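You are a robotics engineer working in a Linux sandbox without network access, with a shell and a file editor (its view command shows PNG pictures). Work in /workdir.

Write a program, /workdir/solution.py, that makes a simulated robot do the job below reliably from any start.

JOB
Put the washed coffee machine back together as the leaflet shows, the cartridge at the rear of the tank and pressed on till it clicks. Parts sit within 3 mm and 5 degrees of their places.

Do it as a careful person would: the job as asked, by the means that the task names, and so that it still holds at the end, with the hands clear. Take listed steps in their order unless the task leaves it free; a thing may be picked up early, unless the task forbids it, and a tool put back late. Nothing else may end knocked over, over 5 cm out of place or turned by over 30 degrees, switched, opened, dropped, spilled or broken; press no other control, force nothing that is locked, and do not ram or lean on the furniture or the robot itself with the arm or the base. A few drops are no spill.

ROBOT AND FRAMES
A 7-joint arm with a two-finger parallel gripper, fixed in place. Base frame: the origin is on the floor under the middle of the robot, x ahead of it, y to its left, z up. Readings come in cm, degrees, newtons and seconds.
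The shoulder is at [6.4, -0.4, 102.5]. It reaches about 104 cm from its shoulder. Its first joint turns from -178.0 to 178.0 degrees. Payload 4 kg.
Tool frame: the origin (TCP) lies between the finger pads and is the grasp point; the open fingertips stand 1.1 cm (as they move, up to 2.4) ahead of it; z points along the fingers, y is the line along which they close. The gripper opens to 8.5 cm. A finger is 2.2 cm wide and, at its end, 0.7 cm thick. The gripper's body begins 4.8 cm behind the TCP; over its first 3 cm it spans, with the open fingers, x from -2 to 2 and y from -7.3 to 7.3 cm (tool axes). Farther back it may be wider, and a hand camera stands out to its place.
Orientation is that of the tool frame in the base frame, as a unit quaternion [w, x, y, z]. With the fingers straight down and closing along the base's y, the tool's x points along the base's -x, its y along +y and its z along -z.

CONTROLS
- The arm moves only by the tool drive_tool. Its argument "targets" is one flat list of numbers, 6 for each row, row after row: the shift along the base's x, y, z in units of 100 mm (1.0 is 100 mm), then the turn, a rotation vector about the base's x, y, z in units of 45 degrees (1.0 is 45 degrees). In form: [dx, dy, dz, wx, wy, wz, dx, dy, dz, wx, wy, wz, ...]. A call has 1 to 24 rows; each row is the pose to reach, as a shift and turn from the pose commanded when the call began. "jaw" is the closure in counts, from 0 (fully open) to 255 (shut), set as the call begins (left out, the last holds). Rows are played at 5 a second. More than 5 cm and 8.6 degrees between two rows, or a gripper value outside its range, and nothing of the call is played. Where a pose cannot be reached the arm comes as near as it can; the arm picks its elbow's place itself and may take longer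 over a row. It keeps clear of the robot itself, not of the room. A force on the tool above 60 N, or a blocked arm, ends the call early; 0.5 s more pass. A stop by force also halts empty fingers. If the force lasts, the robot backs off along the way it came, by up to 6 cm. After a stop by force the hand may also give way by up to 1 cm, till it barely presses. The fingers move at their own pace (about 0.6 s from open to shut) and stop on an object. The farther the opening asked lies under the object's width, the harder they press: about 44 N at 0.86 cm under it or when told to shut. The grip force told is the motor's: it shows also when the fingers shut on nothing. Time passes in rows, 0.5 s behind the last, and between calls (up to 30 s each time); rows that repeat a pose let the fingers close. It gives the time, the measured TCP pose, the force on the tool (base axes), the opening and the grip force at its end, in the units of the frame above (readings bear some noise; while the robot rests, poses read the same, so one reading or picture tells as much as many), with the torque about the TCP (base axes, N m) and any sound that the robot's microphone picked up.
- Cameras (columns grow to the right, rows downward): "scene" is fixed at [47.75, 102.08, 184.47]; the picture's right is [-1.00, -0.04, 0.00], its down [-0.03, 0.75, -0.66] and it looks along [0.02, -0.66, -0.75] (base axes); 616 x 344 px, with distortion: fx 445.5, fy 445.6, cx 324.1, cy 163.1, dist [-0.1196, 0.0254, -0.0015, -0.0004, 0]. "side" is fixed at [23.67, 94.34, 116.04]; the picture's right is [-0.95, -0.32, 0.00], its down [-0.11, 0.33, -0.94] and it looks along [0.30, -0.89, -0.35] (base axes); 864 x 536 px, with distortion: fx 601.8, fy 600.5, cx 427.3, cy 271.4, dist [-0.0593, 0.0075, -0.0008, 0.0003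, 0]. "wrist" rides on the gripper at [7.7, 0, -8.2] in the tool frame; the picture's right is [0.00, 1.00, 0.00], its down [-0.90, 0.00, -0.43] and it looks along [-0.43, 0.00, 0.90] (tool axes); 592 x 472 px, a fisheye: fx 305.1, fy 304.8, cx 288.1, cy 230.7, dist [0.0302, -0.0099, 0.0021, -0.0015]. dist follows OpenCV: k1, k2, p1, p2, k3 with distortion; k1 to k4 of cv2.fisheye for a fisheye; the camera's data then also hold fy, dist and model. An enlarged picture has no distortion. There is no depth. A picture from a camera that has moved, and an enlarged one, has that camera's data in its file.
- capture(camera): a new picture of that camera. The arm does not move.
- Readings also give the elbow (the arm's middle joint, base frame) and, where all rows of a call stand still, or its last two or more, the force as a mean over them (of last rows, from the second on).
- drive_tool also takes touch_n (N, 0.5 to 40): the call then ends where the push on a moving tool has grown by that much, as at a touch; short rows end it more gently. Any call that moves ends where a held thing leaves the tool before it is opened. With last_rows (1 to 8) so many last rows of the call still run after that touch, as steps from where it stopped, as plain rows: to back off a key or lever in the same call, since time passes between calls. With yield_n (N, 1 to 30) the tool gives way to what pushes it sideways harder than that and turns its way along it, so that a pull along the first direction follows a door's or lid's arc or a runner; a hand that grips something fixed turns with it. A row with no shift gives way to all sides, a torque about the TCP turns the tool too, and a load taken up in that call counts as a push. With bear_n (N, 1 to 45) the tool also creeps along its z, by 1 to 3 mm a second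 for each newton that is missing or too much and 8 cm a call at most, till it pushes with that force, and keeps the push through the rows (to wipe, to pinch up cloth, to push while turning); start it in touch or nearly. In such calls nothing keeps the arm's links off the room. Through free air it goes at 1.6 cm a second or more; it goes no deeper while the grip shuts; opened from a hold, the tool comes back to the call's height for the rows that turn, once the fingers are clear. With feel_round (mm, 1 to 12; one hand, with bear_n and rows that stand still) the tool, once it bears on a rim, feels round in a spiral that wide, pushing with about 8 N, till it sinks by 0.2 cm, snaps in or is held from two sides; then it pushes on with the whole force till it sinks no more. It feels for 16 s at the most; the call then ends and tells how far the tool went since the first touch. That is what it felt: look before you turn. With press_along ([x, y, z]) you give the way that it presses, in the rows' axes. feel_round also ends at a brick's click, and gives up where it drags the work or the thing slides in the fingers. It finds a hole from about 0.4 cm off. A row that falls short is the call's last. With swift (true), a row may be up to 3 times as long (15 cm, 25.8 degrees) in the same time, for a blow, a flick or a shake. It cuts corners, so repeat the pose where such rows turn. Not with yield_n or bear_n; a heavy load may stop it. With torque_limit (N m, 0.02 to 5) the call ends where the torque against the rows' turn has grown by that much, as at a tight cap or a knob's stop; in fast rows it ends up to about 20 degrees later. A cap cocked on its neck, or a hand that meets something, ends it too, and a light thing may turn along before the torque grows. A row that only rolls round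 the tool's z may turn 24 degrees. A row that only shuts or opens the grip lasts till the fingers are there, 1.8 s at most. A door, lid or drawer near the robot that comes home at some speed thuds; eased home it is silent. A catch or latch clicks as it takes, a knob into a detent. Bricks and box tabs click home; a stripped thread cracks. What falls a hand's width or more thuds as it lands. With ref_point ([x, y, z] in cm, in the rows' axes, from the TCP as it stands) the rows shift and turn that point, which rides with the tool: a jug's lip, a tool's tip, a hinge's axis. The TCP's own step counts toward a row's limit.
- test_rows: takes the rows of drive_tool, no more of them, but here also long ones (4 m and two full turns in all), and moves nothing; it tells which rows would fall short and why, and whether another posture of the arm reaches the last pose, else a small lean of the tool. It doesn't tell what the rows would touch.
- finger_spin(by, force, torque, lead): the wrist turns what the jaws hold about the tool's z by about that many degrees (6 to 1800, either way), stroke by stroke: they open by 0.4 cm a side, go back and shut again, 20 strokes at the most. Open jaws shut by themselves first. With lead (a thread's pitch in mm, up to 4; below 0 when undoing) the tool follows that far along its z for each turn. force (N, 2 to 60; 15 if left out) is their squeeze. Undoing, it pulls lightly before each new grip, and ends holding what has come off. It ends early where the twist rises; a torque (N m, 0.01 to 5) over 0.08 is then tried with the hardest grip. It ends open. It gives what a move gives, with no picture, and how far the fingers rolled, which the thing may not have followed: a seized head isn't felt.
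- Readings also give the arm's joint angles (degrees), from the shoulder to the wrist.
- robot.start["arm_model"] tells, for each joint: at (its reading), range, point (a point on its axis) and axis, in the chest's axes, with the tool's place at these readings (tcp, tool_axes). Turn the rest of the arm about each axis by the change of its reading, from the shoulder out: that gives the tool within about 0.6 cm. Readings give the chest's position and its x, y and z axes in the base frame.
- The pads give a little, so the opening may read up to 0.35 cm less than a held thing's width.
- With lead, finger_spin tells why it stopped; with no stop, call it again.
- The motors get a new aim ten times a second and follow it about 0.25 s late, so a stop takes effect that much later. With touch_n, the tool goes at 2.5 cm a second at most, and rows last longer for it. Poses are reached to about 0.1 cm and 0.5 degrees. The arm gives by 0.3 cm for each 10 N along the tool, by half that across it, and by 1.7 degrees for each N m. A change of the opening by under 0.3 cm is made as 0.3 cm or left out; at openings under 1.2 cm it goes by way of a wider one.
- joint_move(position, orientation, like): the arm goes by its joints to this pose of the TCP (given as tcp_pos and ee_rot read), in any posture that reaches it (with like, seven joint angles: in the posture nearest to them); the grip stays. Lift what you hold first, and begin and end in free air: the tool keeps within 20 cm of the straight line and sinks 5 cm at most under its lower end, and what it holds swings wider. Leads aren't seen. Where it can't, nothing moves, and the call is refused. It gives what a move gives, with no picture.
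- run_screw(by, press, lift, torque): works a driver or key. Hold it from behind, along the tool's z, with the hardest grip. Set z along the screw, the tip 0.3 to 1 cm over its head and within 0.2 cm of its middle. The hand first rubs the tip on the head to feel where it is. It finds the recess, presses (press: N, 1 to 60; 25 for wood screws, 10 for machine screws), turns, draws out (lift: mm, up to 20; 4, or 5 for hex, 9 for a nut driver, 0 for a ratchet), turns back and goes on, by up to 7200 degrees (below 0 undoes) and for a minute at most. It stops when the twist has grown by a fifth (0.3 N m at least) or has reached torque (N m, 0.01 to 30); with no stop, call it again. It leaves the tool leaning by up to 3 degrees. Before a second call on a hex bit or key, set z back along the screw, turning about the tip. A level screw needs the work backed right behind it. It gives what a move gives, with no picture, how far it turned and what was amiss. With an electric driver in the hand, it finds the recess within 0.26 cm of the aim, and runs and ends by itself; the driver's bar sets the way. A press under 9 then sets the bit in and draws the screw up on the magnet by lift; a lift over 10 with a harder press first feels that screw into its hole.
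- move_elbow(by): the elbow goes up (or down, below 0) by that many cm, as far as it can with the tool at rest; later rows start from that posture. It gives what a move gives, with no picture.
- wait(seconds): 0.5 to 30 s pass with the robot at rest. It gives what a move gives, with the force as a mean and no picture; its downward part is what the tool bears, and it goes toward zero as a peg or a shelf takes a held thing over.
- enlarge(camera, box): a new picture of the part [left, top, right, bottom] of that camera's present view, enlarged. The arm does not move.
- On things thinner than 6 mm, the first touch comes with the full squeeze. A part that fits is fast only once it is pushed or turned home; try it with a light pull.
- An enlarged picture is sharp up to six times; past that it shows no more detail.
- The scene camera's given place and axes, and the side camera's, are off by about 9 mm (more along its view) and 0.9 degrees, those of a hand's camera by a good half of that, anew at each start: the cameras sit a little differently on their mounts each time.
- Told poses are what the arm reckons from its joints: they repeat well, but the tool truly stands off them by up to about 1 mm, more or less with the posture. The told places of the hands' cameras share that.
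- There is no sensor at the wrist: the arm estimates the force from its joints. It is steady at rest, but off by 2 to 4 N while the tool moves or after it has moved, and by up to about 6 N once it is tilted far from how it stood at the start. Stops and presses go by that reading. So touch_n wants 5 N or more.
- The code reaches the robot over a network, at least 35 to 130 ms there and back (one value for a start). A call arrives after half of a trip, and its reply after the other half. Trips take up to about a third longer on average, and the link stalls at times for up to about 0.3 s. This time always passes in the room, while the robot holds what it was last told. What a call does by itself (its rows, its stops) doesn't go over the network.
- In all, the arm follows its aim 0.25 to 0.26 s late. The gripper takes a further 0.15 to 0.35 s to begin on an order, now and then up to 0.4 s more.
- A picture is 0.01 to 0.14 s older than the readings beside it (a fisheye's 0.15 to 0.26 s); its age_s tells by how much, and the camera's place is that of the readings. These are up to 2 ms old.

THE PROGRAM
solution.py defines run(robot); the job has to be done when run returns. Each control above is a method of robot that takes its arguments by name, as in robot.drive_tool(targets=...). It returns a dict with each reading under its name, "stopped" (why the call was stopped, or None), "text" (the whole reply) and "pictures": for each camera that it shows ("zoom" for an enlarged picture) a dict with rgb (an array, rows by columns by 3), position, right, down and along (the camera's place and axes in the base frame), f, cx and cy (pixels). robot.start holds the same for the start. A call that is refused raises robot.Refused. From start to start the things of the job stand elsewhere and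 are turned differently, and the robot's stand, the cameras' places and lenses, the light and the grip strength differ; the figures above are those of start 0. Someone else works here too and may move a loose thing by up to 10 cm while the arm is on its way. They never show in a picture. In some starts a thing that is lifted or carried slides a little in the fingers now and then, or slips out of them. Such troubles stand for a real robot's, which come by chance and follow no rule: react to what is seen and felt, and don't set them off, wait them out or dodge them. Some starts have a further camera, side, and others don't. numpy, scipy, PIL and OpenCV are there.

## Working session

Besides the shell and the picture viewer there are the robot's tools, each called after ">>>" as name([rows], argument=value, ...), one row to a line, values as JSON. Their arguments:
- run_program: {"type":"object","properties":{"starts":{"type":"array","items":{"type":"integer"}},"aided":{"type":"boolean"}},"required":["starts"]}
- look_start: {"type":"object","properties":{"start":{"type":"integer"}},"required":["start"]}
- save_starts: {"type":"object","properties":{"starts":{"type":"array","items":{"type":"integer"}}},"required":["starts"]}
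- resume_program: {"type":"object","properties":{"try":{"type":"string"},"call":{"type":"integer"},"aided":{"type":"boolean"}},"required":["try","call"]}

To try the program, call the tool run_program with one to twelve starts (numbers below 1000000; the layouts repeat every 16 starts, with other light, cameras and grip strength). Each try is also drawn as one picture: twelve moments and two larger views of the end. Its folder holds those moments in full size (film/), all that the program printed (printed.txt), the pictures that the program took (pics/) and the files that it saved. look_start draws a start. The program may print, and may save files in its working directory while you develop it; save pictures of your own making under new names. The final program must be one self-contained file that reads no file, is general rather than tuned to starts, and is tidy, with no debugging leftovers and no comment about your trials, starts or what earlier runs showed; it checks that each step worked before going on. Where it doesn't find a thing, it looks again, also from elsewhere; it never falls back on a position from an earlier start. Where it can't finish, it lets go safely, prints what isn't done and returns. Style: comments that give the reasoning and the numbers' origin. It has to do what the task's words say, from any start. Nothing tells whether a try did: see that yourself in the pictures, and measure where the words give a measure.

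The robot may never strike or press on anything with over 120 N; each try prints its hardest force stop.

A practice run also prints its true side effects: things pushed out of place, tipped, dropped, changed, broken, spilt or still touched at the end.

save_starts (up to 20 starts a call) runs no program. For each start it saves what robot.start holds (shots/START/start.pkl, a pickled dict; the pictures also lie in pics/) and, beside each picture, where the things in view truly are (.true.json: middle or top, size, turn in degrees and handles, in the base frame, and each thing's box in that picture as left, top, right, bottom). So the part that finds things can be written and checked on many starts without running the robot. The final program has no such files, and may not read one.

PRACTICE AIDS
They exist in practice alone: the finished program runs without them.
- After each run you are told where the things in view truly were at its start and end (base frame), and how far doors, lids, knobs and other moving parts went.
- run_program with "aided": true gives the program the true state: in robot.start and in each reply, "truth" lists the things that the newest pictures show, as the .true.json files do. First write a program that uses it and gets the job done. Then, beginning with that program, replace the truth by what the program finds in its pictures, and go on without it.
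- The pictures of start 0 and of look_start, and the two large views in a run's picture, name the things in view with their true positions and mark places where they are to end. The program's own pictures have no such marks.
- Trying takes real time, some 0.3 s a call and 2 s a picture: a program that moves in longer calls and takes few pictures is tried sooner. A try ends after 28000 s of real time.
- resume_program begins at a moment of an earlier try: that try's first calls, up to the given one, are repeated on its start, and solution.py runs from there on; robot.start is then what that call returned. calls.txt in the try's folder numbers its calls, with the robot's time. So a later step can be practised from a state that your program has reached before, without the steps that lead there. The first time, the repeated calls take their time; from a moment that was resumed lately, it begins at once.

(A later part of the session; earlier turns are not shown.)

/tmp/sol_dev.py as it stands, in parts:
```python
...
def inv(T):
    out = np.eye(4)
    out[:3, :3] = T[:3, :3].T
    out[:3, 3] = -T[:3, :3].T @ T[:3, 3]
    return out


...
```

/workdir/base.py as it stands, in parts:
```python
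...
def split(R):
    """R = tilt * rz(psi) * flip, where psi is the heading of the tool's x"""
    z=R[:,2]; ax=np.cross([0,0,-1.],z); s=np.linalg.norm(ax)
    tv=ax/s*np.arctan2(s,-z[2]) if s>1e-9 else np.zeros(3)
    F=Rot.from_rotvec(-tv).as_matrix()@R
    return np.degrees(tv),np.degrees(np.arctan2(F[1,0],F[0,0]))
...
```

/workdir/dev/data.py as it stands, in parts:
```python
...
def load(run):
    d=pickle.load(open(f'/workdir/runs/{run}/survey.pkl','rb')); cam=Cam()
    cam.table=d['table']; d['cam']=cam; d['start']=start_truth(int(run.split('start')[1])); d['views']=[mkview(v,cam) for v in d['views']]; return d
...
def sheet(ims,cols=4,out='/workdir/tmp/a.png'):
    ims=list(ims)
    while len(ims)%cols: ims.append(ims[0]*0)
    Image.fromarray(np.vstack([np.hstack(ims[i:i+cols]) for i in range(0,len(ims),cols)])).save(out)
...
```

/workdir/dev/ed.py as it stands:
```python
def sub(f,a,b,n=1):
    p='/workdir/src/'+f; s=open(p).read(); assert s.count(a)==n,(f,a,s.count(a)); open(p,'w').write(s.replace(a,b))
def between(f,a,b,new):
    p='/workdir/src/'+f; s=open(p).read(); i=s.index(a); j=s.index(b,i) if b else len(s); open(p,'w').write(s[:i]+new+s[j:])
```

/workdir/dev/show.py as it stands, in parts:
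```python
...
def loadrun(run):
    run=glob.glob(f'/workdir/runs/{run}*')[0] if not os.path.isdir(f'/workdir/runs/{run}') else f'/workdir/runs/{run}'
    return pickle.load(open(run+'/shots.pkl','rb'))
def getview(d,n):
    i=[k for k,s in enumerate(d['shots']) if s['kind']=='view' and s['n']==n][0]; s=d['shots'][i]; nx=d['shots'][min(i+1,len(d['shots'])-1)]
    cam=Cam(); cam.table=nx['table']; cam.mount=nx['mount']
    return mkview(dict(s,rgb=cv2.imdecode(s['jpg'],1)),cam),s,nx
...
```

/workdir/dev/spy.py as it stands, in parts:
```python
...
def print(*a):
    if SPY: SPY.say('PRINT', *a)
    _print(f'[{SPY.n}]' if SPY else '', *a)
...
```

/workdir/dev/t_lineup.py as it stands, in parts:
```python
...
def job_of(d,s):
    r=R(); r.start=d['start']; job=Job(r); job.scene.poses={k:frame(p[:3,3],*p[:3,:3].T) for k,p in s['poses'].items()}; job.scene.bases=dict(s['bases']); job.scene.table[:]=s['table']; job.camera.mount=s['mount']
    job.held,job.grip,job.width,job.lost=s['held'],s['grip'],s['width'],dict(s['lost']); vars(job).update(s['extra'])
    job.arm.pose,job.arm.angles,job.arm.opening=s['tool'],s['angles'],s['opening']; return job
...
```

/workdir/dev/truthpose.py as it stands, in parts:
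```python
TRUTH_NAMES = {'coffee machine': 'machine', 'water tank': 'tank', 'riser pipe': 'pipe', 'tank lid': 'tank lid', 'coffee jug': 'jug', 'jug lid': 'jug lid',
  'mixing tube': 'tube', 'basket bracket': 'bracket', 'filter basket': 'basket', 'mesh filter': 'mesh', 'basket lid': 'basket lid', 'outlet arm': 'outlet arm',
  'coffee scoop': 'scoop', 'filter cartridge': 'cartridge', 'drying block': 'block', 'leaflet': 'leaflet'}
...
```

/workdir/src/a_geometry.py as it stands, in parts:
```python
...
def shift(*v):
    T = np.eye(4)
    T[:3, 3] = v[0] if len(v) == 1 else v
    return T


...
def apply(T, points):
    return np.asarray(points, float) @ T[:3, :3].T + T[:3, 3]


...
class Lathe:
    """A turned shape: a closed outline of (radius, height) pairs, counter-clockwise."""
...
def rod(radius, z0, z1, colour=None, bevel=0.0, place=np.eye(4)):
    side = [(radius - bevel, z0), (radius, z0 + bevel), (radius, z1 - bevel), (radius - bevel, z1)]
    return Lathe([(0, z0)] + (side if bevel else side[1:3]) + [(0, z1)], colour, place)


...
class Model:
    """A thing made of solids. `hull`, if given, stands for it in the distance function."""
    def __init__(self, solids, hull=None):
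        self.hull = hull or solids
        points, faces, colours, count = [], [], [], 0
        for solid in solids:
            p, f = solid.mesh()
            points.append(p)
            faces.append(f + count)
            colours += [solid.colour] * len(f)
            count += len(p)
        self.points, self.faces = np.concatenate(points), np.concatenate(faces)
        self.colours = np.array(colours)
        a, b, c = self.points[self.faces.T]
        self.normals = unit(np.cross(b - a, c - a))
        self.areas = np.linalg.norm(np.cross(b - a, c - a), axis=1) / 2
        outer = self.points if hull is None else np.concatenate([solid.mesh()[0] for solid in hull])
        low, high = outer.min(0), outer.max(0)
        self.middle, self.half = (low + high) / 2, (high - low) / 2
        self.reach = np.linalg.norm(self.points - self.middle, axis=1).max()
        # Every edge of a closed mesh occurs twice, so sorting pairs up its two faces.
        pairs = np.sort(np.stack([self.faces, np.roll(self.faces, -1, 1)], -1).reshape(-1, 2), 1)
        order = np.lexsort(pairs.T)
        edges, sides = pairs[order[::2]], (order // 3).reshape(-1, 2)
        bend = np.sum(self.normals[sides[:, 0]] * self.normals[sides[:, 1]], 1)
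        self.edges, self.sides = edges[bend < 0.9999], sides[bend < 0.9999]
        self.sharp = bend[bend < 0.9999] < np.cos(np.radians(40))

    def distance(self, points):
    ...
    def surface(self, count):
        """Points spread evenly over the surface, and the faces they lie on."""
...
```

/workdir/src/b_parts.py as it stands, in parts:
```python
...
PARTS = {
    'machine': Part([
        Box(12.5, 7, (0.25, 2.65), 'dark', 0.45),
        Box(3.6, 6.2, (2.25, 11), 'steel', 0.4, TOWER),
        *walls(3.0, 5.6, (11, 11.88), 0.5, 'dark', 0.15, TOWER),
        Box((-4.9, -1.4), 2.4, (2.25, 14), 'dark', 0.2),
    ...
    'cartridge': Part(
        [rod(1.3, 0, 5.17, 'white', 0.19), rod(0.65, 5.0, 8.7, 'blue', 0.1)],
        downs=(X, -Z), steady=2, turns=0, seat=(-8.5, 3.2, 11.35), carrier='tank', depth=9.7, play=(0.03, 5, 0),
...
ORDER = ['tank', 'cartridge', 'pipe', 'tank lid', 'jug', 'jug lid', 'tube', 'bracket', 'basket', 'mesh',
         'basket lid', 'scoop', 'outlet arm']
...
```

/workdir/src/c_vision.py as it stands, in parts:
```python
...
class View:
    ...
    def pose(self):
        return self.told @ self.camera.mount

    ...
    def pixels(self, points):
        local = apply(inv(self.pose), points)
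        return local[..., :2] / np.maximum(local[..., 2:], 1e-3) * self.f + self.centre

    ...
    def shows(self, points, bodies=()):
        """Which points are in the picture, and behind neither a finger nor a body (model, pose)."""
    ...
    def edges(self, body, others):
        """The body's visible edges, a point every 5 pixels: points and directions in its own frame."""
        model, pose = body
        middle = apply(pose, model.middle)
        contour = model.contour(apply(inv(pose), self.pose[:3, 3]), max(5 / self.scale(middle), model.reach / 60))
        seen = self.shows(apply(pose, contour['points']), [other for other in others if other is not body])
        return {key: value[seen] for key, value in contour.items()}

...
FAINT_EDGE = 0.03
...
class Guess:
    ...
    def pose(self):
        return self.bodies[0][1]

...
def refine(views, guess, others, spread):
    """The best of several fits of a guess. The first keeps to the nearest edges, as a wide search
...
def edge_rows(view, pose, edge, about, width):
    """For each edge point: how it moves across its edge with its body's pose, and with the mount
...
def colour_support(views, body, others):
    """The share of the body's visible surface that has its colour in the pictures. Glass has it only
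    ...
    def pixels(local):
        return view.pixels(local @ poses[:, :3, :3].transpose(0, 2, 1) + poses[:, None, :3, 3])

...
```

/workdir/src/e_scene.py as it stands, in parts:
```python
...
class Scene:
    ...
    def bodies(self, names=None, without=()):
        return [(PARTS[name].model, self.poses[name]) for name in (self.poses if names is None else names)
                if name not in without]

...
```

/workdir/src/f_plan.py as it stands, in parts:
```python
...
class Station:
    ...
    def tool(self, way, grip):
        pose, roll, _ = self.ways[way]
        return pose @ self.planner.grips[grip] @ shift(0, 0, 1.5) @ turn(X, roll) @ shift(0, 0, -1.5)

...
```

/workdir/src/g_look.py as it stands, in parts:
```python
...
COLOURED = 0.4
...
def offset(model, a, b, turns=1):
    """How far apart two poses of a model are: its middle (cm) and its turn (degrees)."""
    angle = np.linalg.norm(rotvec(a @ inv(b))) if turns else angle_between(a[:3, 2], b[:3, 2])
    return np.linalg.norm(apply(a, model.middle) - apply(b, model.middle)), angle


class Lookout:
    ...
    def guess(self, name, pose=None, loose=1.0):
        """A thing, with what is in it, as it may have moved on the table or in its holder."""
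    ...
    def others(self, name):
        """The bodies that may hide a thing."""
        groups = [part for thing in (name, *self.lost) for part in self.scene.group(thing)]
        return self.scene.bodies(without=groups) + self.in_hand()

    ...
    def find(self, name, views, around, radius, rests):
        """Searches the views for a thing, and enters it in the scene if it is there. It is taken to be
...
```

```bash
cd /workdir/dev && cat > t_edges.py <<'EOF'
"""t_edges.py RUN:n:part ... : model edge points coloured by how well they're borne out"""
from t_lineup import *
ims=[]
for a in sys.argv[1:]:
    run,n,name=a.split(':'); name=name.replace('_',' '); d=loadrun(run); v,s,nx=getview(d,int(n)); job=job_of(d,nx); v.camera=job.camera
    body=job.scene.bodies([name])[0] if name in job.scene.poses else (PARTS[name].model,v.tool@inv(nx['grip']))
    e=v.edges(body,job.others(name) if name in job.scene.poses else [])
    _,_,off,st,w=edge_rows(v,body[1],e,np.eye(4),0.04)
    near=np.exp(-.25*(off/w[:,None])**2); b=(st**2/(st**2+FAINT_EDGE**2)*near).max(1)
    S=700; k=S/v.size[0]; im=cv2.resize(v.rgb,(S,S),interpolation=cv2.INTER_CUBIC).copy()
    for (u,w_),x in zip((v.pixels(apply(body[1],e['points']))+.5)*k-.5,b): cv2.circle(im,(int(round(u)),int(round(w_))),1,(int(255*(1-x)),int(255*x),0),-1)
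    ims.append(im); print(a,b.mean().round(2),len(b))
sheet(ims,len(ims))
EOF
python3 t_edges.py 022_start1019:98:cartridge 017_start5:93:cartridge
```

```text
022_start1019:98:cartridge 0.15 323
017_start5:93:cartridge 0.64 257
```

View /workdir/tmp/a.png

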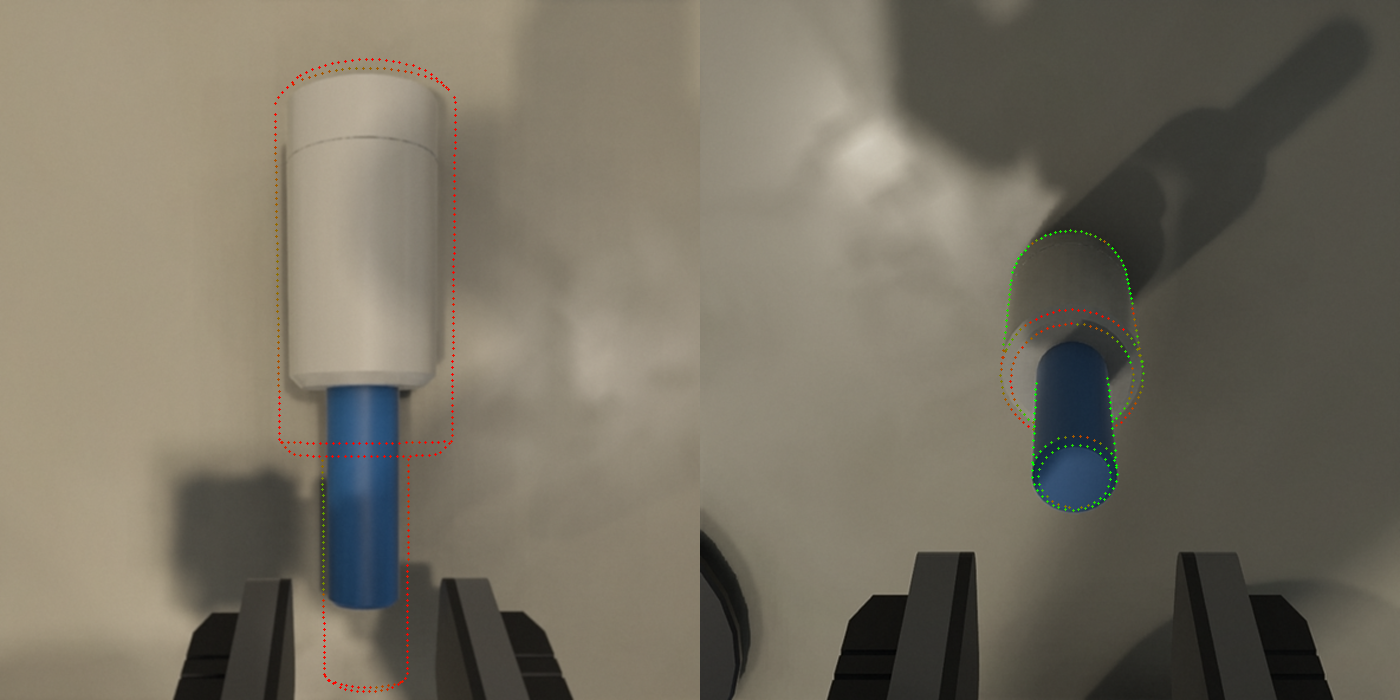

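```bash
cd /workdir && cp -r src tmp/src_022 && cd dev && cat > t_sup.py <<'EOF'
"""t_sup.py part : support and error of refits of a part in stored views"""
from t_lineup import *
name=sys.argv[1]; out=[]
for run in sorted(glob.glob('/workdir/runs/01[67]_*')+glob.glob('/workdir/runs/02*')):
    if not os.path.exists(run+'/shots.pkl'): continue
    d=pickle.load(open(run+'/shots.pkl','rb')); L=open(run+'/log.txt').read()
    for n in [int(x) for x in re.findall(r'view (\d+)\n.*> refit %s\n'%name,L)][:6]:
        v,s,nx=getview(d,n); job=job_of(d,s); v.camera=job.camera
        T={TRUTH_NAMES.get(k):t for k,t in s['things'].items() if k in s['fresh']}
        if name not in T and name!='block': continue
        g=refine([v],job.guess(name,loose=.5),job.others(name),.5)
        e=apply(g.pose,PARTS[name].model.middle)-(T[name]['centre'] if name in T else apply(job.scene.poses[name],PARTS[name].model.middle))
        w=refine([v],job.guess(name,shift(4,3,0)@job.scene.poses[name],loose=.5),job.others(name),.5)
        out.append((g.support,np.linalg.norm(e[:2]),w.support,g.count))
o=np.array(out); o=o[o[:,1]<.6]
print(len(o),'support pct',np.percentile(o[:,0],[0,5,25,50,75]),'err rms',np.sqrt((o[:,1]**2).mean()).round(3),'wrong',np.percentile(o[:,2],[50,90,100]))
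EOF
python3 t_sup.py cartridge & python3 t_sup.py scoop; wait
python3 - <<'EOF'
from ed import *
sub('a_geometry.py',"""        self.sharp = bend[bend < 0.9999] < np.cos(np.radians(40))
""","""        # On white, a chamfer's creases are too faint to be seen.
        self.sharp = bend[bend < 0.9999] < np.cos(np.radians(np.where(self.colours[self.sides[:, 0]] == 'white', 60, 40)))
""")
sub('b_parts.py',"[rod(1.3, 0, 5.17, 'white', 0.19), rod(0.65, 5.0, 8.7, 'blue', 0.1)],","[rod(1.3, 0, 5.17, 'white', 0.19), Lathe([(0, 5.17), (0.65, 5.17), (0.65, 8.6), (0.55, 8.7), (0, 8.7)], 'blue')],")
EOF
python3 t_sup.py cartridge & python3 t_sup.py scoop; wait
```

```text
97 support pct [0.   0.63 0.72 0.76 0.79] err rms 0.123 wrong [0.15 0.35 0.48]
193 support pct [0.   0.57 0.63 0.66 0.69] err rms 0.206 wrong [0.16 0.3  0.41]
97 support pct [0.   0.63 0.72 0.76 0.79] err rms 0.118 wrong [0.15 0.34 0.48]
193 support pct [0.   0.6  0.66 0.69 0.73] err rms 0.163 wrong [0.19 0.33 0.42]
```

```bash
cd /workdir/dev && cat > t_cart.py <<'EOF'
from t_lineup import *
import c_vision
name='cartridge'; cases=[]
for run in sorted(glob.glob('/workdir/runs/01[67]_*')+glob.glob('/workdir/runs/02*'))[::2]:
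    if not os.path.exists(run+'/shots.pkl'): continue
    d=pickle.load(open(run+'/shots.pkl','rb')); L=open(run+'/log.txt').read()
    for n in [int(x) for x in re.findall(r'view (\d+)\n.*> refit %s\n'%name,L)][:7]:
        v,s,nx=getview(d,n); job=job_of(d,s); v.camera=job.camera
        T={TRUTH_NAMES.get(k):t for k,t in s['things'].items() if k in s['fresh']}
        if name in T and np.linalg.norm(apply(job.scene.poses[name],PARTS[name].model.middle)-T[name]['centre'])<.7: cases.append((v,job,T[name]))
def test(label,solids,faint=.03):
    c_vision.FAINT_EDGE=faint; PARTS[name].model=Model(solids); o=[]
    for v,job,t in cases:
        g=refine([v],job.guess(name,loose=.5),job.others(name),.5); e=apply(g.pose,PARTS[name].model.middle)-t['centre']
        o.append((g.support,e@g.pose[:3,2],np.linalg.norm(e[:2]),t['tilt']>45))
    o=np.array(o); l=o[:,3]>0
    print(label,'lying',np.percentile(o[l,0],[5,50]),'axial',o[l,1].mean().round(2),o[l,1].std().round(2),'standing',np.percentile(o[~l,0],[5,50]),np.sqrt((o[~l,2]**2).mean()).round(2),flush=True)
def handle(top=8.7,z=5.17): return Lathe([(0, z), (0.65, z), (0.65, top-.1), (0.55, top), (0, top)], 'blue')
test('base',[rod(1.3, 0, 5.17, 'white', 0.19),handle()])
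for f in (.02,.015): test(f'faint {f}',[rod(1.3, 0, 5.17, 'white', 0.19),handle()],f)
for z in (1.0,1.1,1.2,1.3): test(f'seam {z}',[Lathe([(0,0),(1.11,0),(1.3,.19),(1.3,z),(0,z)],'white'),Lathe([(0,z),(1.3,z),(1.3,4.98),(1.11,5.17),(0,5.17)],'white'),handle()])
for top in (8.6,8.8): test(f'top {top}',[rod(1.3, 0, 5.17, 'white', 0.19),handle(top)])
for z in (5.1,5.25): test(f'body {z}',[rod(1.3, 0, z, 'white', 0.19),handle(8.7,z)])
test('flat foot',[Lathe([(0,0),(1.3,0),(1.3,4.98),(1.11,5.17),(0,5.17)],'white'),handle()])
EOF
python3 t_cart.py
```

```text
base lying [0.6  0.69] axial -0.09 0.12 standing [0.62 0.73] 0.12
faint 0.02 lying [0.67 0.74] axial -0.1 0.11 standing [0.67 0.77] 0.11
faint 0.015 lying [0.71 0.77] axial -0.1 0.11 standing [0.7  0.79] 0.11
seam 1.0 lying [0.58 0.67] axial -0.07 0.11 standing [0.59 0.69] 0.11
seam 1.1 lying [0.56 0.69] axial -0.13 0.1 standing [0.58 0.68] 0.12
seam 1.2 lying [0.56 0.66] axial -0.21 0.1 standing [0.56 0.67] 0.15
seam 1.3 lying [0.55 0.65] axial -0.31 0.11 standing [0.55 0.66] 0.14
top 8.6 lying [0.59 0.67] axial -0.13 0.17 standing [0.58 0.69] 0.11
top 8.8 lying [0.64 0.72] axial -0.07 0.09 standing [0.65 0.76] 0.14
body 5.1 lying [0.62 0.7 ] axial -0.1 0.12 standing [0.65 0.75] 0.12
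body 5.25 lying [0.6  0.68] axial -0.08 0.11 standing [0.62 0.72] 0.12
flat foot lying [0.64 0.73] axial -0.01 0.08 standing [0.65 0.74] 0.12
```

```bash
cd /workdir/dev && python3 - <<'EOF'
import json,glob
for f in glob.glob('/workdir/shots/0/pics/*scene*.true.json'):
    for t in json.load(open(f))['things']: print(t['name'],t.get('size'))
EOF
sed -i '/^test(/d;/^for f in/d;/^for z in/d;/^for top in/d' t_cart.py && cat >> t_cart.py <<'EOF'
def body(z=5.17,foot=0.0,r=1.3,b=.19): return Lathe([(0,0),*([(r-foot,0),(r,foot)] if foot else [(r,0)]),(r,z-b),(r-b,z),(0,z)],'white')
for top,z,foot in ((8.7,5.1,0),(8.8,5.1,0),(8.8,5.2,0),(8.8,5.15,0.08),(8.75,5.15,0),(8.7,5.0,0)): test(f'{top} {z} {foot}',[body(z,foot),handle(top,z)])
EOF
python3 t_cart.py
```

```text
coffee machine [25.0, 14.0, 17.0]
water tank [5.8, 11.0, 10.0]
riser pipe [1.2, 1.2, 11.7]
tank lid [5.8, 11.0, 2.5]
coffee jug [13.1, 9.2, 8.0]
jug lid [7.6, 7.4, 2.2]
mixing tube [2.2, 2.1, 8.5]
basket bracket [13.4, 8.6, 2.8]
filter basket [9.0, 9.0, 6.0]
mesh filter [7.3, 7.3, 4.7]
basket lid [9.2, 9.2, 3.7]
outlet arm [15.7, 2.2, 2.4]
coffee scoop [3.2, 1.8, 9.3]
filter cartridge [2.6, 2.6, 8.7]
drying block [19.0, 6.0, 3.2]
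8.7 5.1 0 lying [0.65 0.74] axial -0.01 0.08 standing [0.66 0.75] 0.12
8.8 5.1 0 lying [0.63 0.72] axial -0.01 0.08 standing [0.66 0.77] 0.13
8.8 5.2 0 lying [0.62 0.71] axial -0.01 0.08 standing [0.64 0.74] 0.13
8.8 5.15 0.08 lying [0.64 0.73] axial -0.03 0.07 standing [0.66 0.76] 0.13
8.75 5.15 0 lying [0.63 0.73] axial -0.01 0.08 standing [0.65 0.75] 0.12
8.7 5.0 0 lying [0.66 0.75] axial -0.01 0.08 standing [0.68 0.78] 0.12
```

```bash
cd /workdir/dev && python3 - <<'EOF'
from ed import *
sub('b_parts.py',"[rod(1.3, 0, 5.17, 'white', 0.19), Lathe([(0, 5.17), (0.65, 5.17), (0.65, 8.6), (0.55, 8.7), (0, 8.7)], 'blue')],",
"[Lathe([(0, 0), (1.3, 0), (1.3, 4.87), (1.11, 5.06), (0, 5.06)], 'white'),\n         Lathe([(0, 5.06), (0.65, 5.06), (0.65, 8.6), (0.55, 8.7), (0, 8.7)], 'blue')],")
EOF
cat > t_faint.py <<'EOF'
"""supports of right and wrong fits in the sweep, by FAINT_EDGE"""
from t_lineup import *
import c_vision,g_look,collections
c_vision.FAINT_EDGE=float(sys.argv[1]); _fm=c_vision.feature_maps
def fm(v,l):
    f=c_vision.FAINT_EDGE; c_vision.FAINT_EDGE=.03; r=_fm(v,l); c_vision.FAINT_EDGE=f; return r
c_vision.feature_maps=fm
right=collections.defaultdict(list); wrong=collections.defaultdict(list)
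for run in sorted(glob.glob('/workdir/runs/022*')):
    d=pickle.load(open(run+'/shots.pkl','rb')); st=[s for s in d['shots'] if s['kind']=='state'][0]; job=job_of(d,st)
    views=[getview(d,s['n'])[0] for s in d['shots'] if s['kind']=='view'][:6]
    for v in views: v.camera=job.camera
    for name in ORDER:
        if name in ('pipe','tube'): continue
        true=job.scene.poses[name]; model=PARTS[name].model; rec=[]
        def proof(views,guess,others):
            pts=apply(guess.pose,model.surface(60)[0]); ok=max(v.shows(pts).mean() for v in views)>=.6 and guess.support>.4 and colour_support(views,guess.bodies[0],others)>=COLOURED
            e=offset(model,guess.pose,true,0)[0]
            rec.append((e,guess.support*ok)); return 0
        job.proof=proof; job.find(name,views,job.scene.table[:3,3],70,PARTS[name].rests[:1])
        right[name].append(max([s for e,s in rec if e<.7],default=0)); wrong[name].append(max([s for e,s in rec if e>3],default=0))
for n in right: print(sys.argv[1],n,np.sort(right[n])[[0,1,5]],np.sort(wrong[n])[[5,-2,-1]])
EOF
(python3 t_faint.py 0.03 > /workdir/tmp/f3.txt &  python3 t_faint.py 0.02 > /workdir/tmp/f2.txt; wait); paste /workdir/tmp/f3.txt /workdir/tmp/f2.txt
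```

```text
0.03 tank [0.72 0.72 0.79] [0.4  0.5  0.56]	0.02 tank [0.74 0.74 0.8 ] [0.45 0.54 0.6 ]
0.03 cartridge [0.63 0.65 0.7 ] [0.46 0.48 0.54]	0.02 cartridge [0.65 0.67 0.73] [0.49 0.52 0.55]
0.03 tank lid [0.72 0.72 0.78] [0.59 0.63 0.65]	0.02 tank lid [0.74 0.74 0.8 ] [0.63 0.65 0.66]
0.03 jug [0.73 0.79 0.82] [0.73 0.74 0.75]	0.02 jug [0.75 0.81 0.84] [0.75 0.76 0.77]
0.03 jug lid [0.73 0.81 0.84] [0. 0. 0.]	0.02 jug lid [0.74 0.83 0.86] [0.  0.  0.4]
0.03 bracket [0.71 0.71 0.76] [0.64 0.69 0.7 ]	0.02 bracket [0.72 0.74 0.78] [0.66 0.72 0.72]
0.03 basket [0.66 0.66 0.72] [0.   0.41 0.44]	0.02 basket [0.68 0.69 0.74] [0.47 0.52 0.53]
0.03 mesh [0.67 0.69 0.73] [0. 0. 0.]	0.02 mesh [0.68 0.7  0.73] [0. 0. 0.]
0.03 basket lid [0.66 0.81 0.85] [0.41 0.46 0.6 ]	0.02 basket lid [0.68 0.82 0.86] [0.44 0.49 0.61]
0.03 scoop [0.67 0.7  0.74] [0.54 0.62 0.67]	0.02 scoop [0.7  0.73 0.77] [0.58 0.65 0.7 ]
0.03 outlet arm [0.68 0.69 0.73] [0.49 0.56 0.65]	0.02 outlet arm [0.71 0.71 0.74] [0.53 0.58 0.68]
```

```bash
cd /workdir && grep -n 'PRINT' runs/022_start1020/log.txt | cut -c1-150; n=$(grep 'DROP basket ' runs/022_start1020/log.txt | tail -1 | sed 's/\[ *\([0-9]*\).*/\1/'); W=130 ./lg 022_start1020 $n $((n+45)) '\. |travel|sup 0\.[0-3]|holder' | head -60
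```

```text
1017:[ 311  638.9]   PRINT HEARD 311 thud bracket
1019:[ 314  641.1]   PRINT DROP bracket h 23 went 13 z 0.6 tilt 170 
1022:[ 314  641.1] PRINT Trying again: the bracket has slipped out of the fingers.
1140:[ 349  726.4]   PRINT HEARD 349 thud None
1361:[ 418  863.0]   PRINT DROP basket h 20 went 43 z 3.0 tilt 180 
1364:[ 418  863.0] PRINT Trying again: the basket has slipped out of the fingers.
1729:[ 490 1000.5] PRINT Stopping: the basket is nowhere to be seen.
1731:[ 491 1010.7] PRINT Not done: basket, mesh, basket lid, scoop, outlet arm.
1732:[ 493 1010.7] PRINT OFF: jug [ 0.17  0.28 -0.03] yaw 1 tilt 0; jug lid [-0.09  0.31  0.  ] yaw 0 tilt 0; tube [-0.1   0.21 -0.  ] yaw 0 tilt 0; b
1733:[ 493 1010.7] PRINT calls 493 time 1010.7 cpu 134
[ 418 863.0] PRINT DROP basket h 20 went 43 z 3.0 tilt 180 
[ 418 863.0] <! put Trouble('the basket has slipped out of the fingers')
[ 418 863.0] PRINT Trying again: the basket has slipped out of the fingers.
[ 422 867.9] view 422
[ 422 867.9] fit basket sup 0.42 n 320 moved [ 0.01 -0.22 0.29] [-5.71 -2.86 0.07]
[ 422 867.9] fit basket sup 0.41 n 320 moved [-0.01 0.22 0.28] [-5.85 -3.51 0.09]
[ 422 867.9] fit basket sup 0.42 n 319 moved [-0.04 -0.24 -0.01] [-5.76 -4.21 0.15]
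[ 422 867.9] fit basket sup 0.41 n 302 moved [-0.11 -0.42 0.25] [-2.97 -6.8 0.59]
[ 422 867.9] fit basket sup 0.42 n 292 moved [ 0.04 -0.24 -0.05] [-4.21 -4.6 -0.28]
[ 422 867.9] > find basket
[ 422 867.9] < find False (0.6s)
[ 425 872.7] view 425
[ 429 879.5] view 429
[ 429 879.5] > find basket
[ 429 879.5] < find False (2.2s)
[ 432 886.0] view 432
[ 435 891.5] view 435
[ 438 901.1] view 438
[ 438 901.1] > find basket
[ 438 901.1] fit basket sup 0.48 n 397 moved [-0.78 0.52 -0.23] [ 3.54 15.13 -1.66]
[ 438 901.1] fit basket sup 0.48 n 402 moved [-0.04 -0.06 -0.13] [ 0.48 1.46 -1.34]
[ 438 901.1] fit basket sup 0.49 n 403 moved [-0.02 -0.03 -0.04] [2.84 1.82 3.67]
[ 438 901.1] fit basket sup 0.42 n 435 moved [-0.77 0.46 -0.99] [-0.33 20.04 -3.52]
[ 438 901.1] fit basket sup 0.51 n 409 moved [-0.02 0.13 -0.53] [ 7.78 7.67 -0.03]
[ 438 901.1] fit basket sup 0.40 n 475 moved [ 0.8 0.63 -1.16] [ 7.18 -15.69 2.14]
[ 438 901.1] fit basket sup 0.41 n 459 moved [ 0.38 0.08 -0.37] [ 3.2 -5.01 -0.75]
[ 438 901.1] fit basket sup 0.51 n 406 moved [-0.67 -0.43 -0.64] [ 0.85 22.21 -0.22]
[ 438 901.1] fit basket sup 0.50 n 391 moved [-0.13 -0.3 -0.15] [-7.21 5.37 -0.94]
[ 438 901.1] fit basket sup 0.41 n 430 moved [-0.24 0.24 -0.52] [12.33 8.49 -3.39]
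[ 438 901.1] fit basket sup 0.52 n 401 moved [-0.14 0.37 -0.33] [20.75 10.69 -1.9 ]
[ 438 901.1] fit basket sup 0.49 n 392 moved [-0.05 -0.14 -0.22] [ 2.57 2.39 -1.19]
[ 438 901.1] fit basket sup 0.49 n 420 moved [-0.39 -0.31 0.07] [-6.54 7.25 1.82]
[ 438 901.1] fit basket sup 0.49 n 406 moved [-0.75 -0.51 -0.55] [ 3.37 23.75 -4.77]
[ 438 901.1] fit basket sup 0.50 n 403 moved [-0.04 -0.07 0.1 ] [ 3.93 4.27 -3.79]
[ 438 901.1] fit basket sup 0.43 n 438 moved [ 0.01 -0.01 0.25] [ 5.98 -0.16 0.89]
[ 438 901.1] fit basket sup 0.40 n 482 moved [-0.21 -0.26 -0.91] [-1.67 8.24 2.73]
[ 438 901.1] fit basket sup 0.50 n 404 moved [-0.27 1.06 -1.05] [ 1.46 22.13 -1.32]
[ 438 901.1] fit basket sup 0.50 n 396 moved [-0.17 -0.24 -0.1 ] [-7.26 5.54 0.82]
[ 438 901.1] fit basket sup 0.41 n 470 moved [-0.04 -0.2 -0.91] [ 8.72 -0.75 1.05]
[ 438 901.1] fit basket sup 0.48 n 418 moved [ 0.16 -0.41 -0.81] [-2.37 9.93 4.01]
[ 438 901.1] fit basket sup 0.48 n 406 moved [ 0.03 -0.08 -0.14] [-2.81 -0.05 0.83]
[ 438 901.1] fit basket sup 0.41 n 473 moved [ 0.54 0.05 -1.11] [ 8.24 -11.87 -0.33]
[ 438 901.1] fit basket sup 0.55 n 346 moved [ 0.47 -0.15 -0.06] [ 6.3 -3.22 -13.02]
[ 438 901.1] fit basket sup 0.56 n 345 moved [-0.01 -0.04 0.03] [2.44 0.26 1.28]
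[ 438 901.1] fit basket sup 0.49 n 413 moved [ 1.49 -0.3 -0.25] [ 4.5 -23.05 -0.07]
[ 438 901.1] fit basket sup 0.44 n 423 moved [-0.09 -0.41 -0.02] [2.93 2.34 2.53]
[ 438 901.1] fit basket sup 0.41 n 416 moved [ 1.04 -0.08 0.13] [ 8.91 -15.85 -9.16]
[ 438 901.1] fit basket sup 0.42 n 422 moved [-0.05 0.1 -0.2 ] [ 1.54 -0.32 -4.04]
[ 438 901.1] < find False (12.4s)
[ 441 918.6] view 441
[ 444 921.7] view 444
[ 447 924.5] view 447
[ 450 927.4] view 450
[ 453 930.3] view 453
[ 456 934.2] view 456
[ 456 934.2] > find basket
[ 456 934.2] < find True basket: d[0.14 0.1 0.11] yaw 0.0 tilt 180.0/180 (3.3s)
[ 459 942.0] view 459
[ 462 947.5] view 462
[ 462 947.5] > find basket
```

```bash
cd /workdir && awk '/^\[ 456/,/^\[ 463/' runs/022_start1020/log.txt | grep -E 'fit|find' | grep -v 'sup 0.[0-2]' | cut -c1-120 | head -20; python3 dev/show.py 022_start1020 459 462 -b -s 600
```

```text
[ 456  934.2] > find basket
[ 456  934.2]  fit basket sup 0.77 n 213 moved [ 0.36  0.1  -0.  ] [-0.   -0.   -0.15]
[ 456  934.2]  fit basket sup 0.37 n 240 moved [ 0.03 -0.2  -0.  ] [ 0.   -0.    7.28]
[ 456  934.2]  fit basket sup 0.39 n 244 moved [ 0.12  0.04 -0.  ] [ 0.   -0.    3.97]
[ 456  934.2]  fit basket sup 0.36 n 268 moved [-0.1   0.36 -0.  ] [ 0.   -0.   -2.42]
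[ 456  934.2]  fit basket sup 0.37 n 269 moved [ 0.01  0.01 -0.  ] [ 0.    0.   -1.19]
[ 456  934.2]  fit basket sup 0.33 n 226 moved [0.06 0.32 0.  ] [ 0.    0.   -2.48]
[ 456  934.2]  fit basket sup 0.31 n 230 moved [-0.    0.01  0.  ] [ 0.    0.   -0.68]
[ 456  934.2] < find True basket: d[0.14 0.1  0.11] yaw 0.0 tilt 180.0/180 (3.3s)
[ 462  947.5] > find basket
[ 462  947.5]  fit basket sup 0.57 n 697 moved [ 0.19 -0.28 -0.  ] [-0.   -0.   -3.62]
[ 462  947.5]  fit basket sup 0.57 n 695 moved [-0. -0. -0.] [-0.   -0.   -1.87]
[ 462  947.5] < find False basket: d[0.14 0.1  0.11] yaw 0.0 tilt 180.0/180 (0.5s)
[ 462  947.5] > find basket
[ 462  947.5]  fit basket sup 0.77 n 213 moved [ 0.36  0.1  -0.  ] [-0.   -0.   -0.15]
[ 462  947.5]  fit basket sup 0.37 n 240 moved [ 0.03 -0.2  -0.  ] [ 0.   -0.    7.28]
[ 462  947.5]  fit basket sup 0.39 n 244 moved [ 0.12  0.04 -0.  ] [ 0.   -0.    3.97]
[ 462  947.5]  fit basket sup 0.36 n 268 moved [-0.1   0.36 -0.  ] [ 0.   -0.   -2.42]
[ 462  947.5]  fit basket sup 0.37 n 269 moved [ 0.01  0.01 -0.  ] [ 0.    0.   -1.19]
[ 462  947.5]  fit basket sup 0.33 n 226 moved [0.06 0.32 0.  ] [ 0.    0.   -2.48]
```

View /workdir/tmp/a.png

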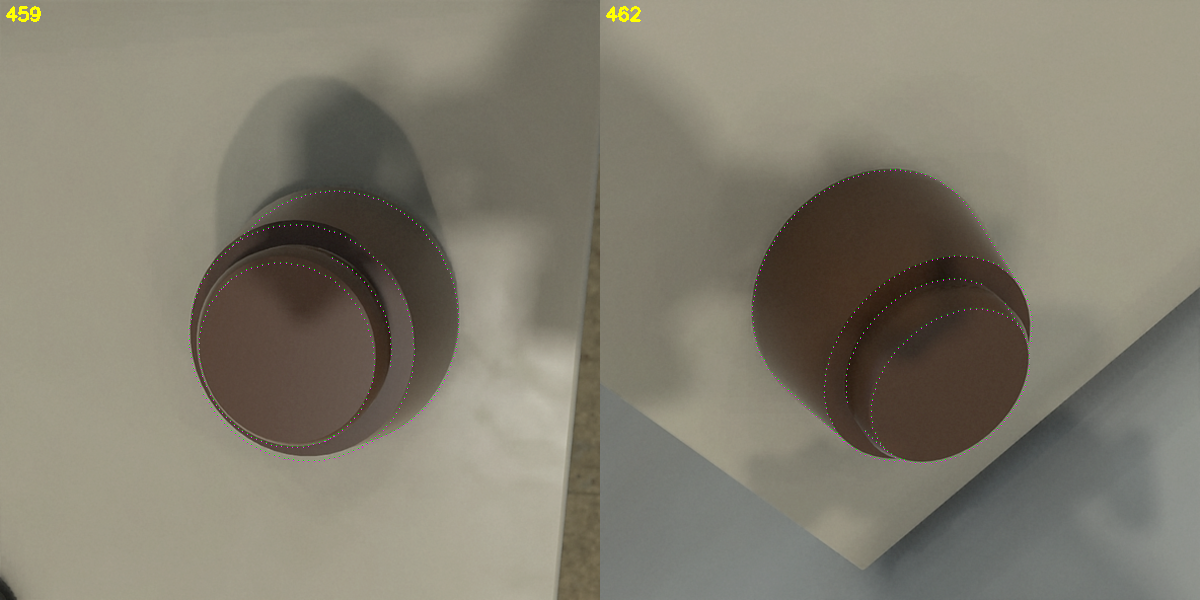

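```bash
cd /workdir; ls; wc -l src/*.py; cat dv; cat build.py
```

```text
base.py
build.py
dev
dump.py
dv
dvd
dvn
explore1.py
explore2.py
explore3.py
explore4.py
explore5.py
lg
mont.py
pics
runs
shots
solution.py
src
start0
tmp
   241 src/a_geometry.py
   239 src/b_parts.py
   480 src/c_vision.py
   216 src/d_arm.py
   173 src/e_scene.py
   232 src/f_plan.py
   404 src/g_look.py
   389 src/h_job.py
  2374 total
#!/bin/sh
cd /workdir && python3 build.py dev/truthpose.py dev/spy.py
"""python3 build.py [extra files]: joins src/[a-f]_*.py (and dev extras) into solution.py"""
import sys,glob,re
files=sorted(glob.glob('/workdir/src/[a-z]_*.py'))+sys.argv[1:]
out=[]
for f in files:
    s=open(f).read()
    s=re.sub(r'^from [a-z]_\w+ import \*\n+','',s,flags=re.M)
    out.append(s.strip('\n')+'\n')
open('/workdir/solution.py','w').write('\n\n'.join(out))
compile(open('/workdir/solution.py').read(),'solution.py','exec')
print(sum(o.count('\n') for o in out),'lines')
```

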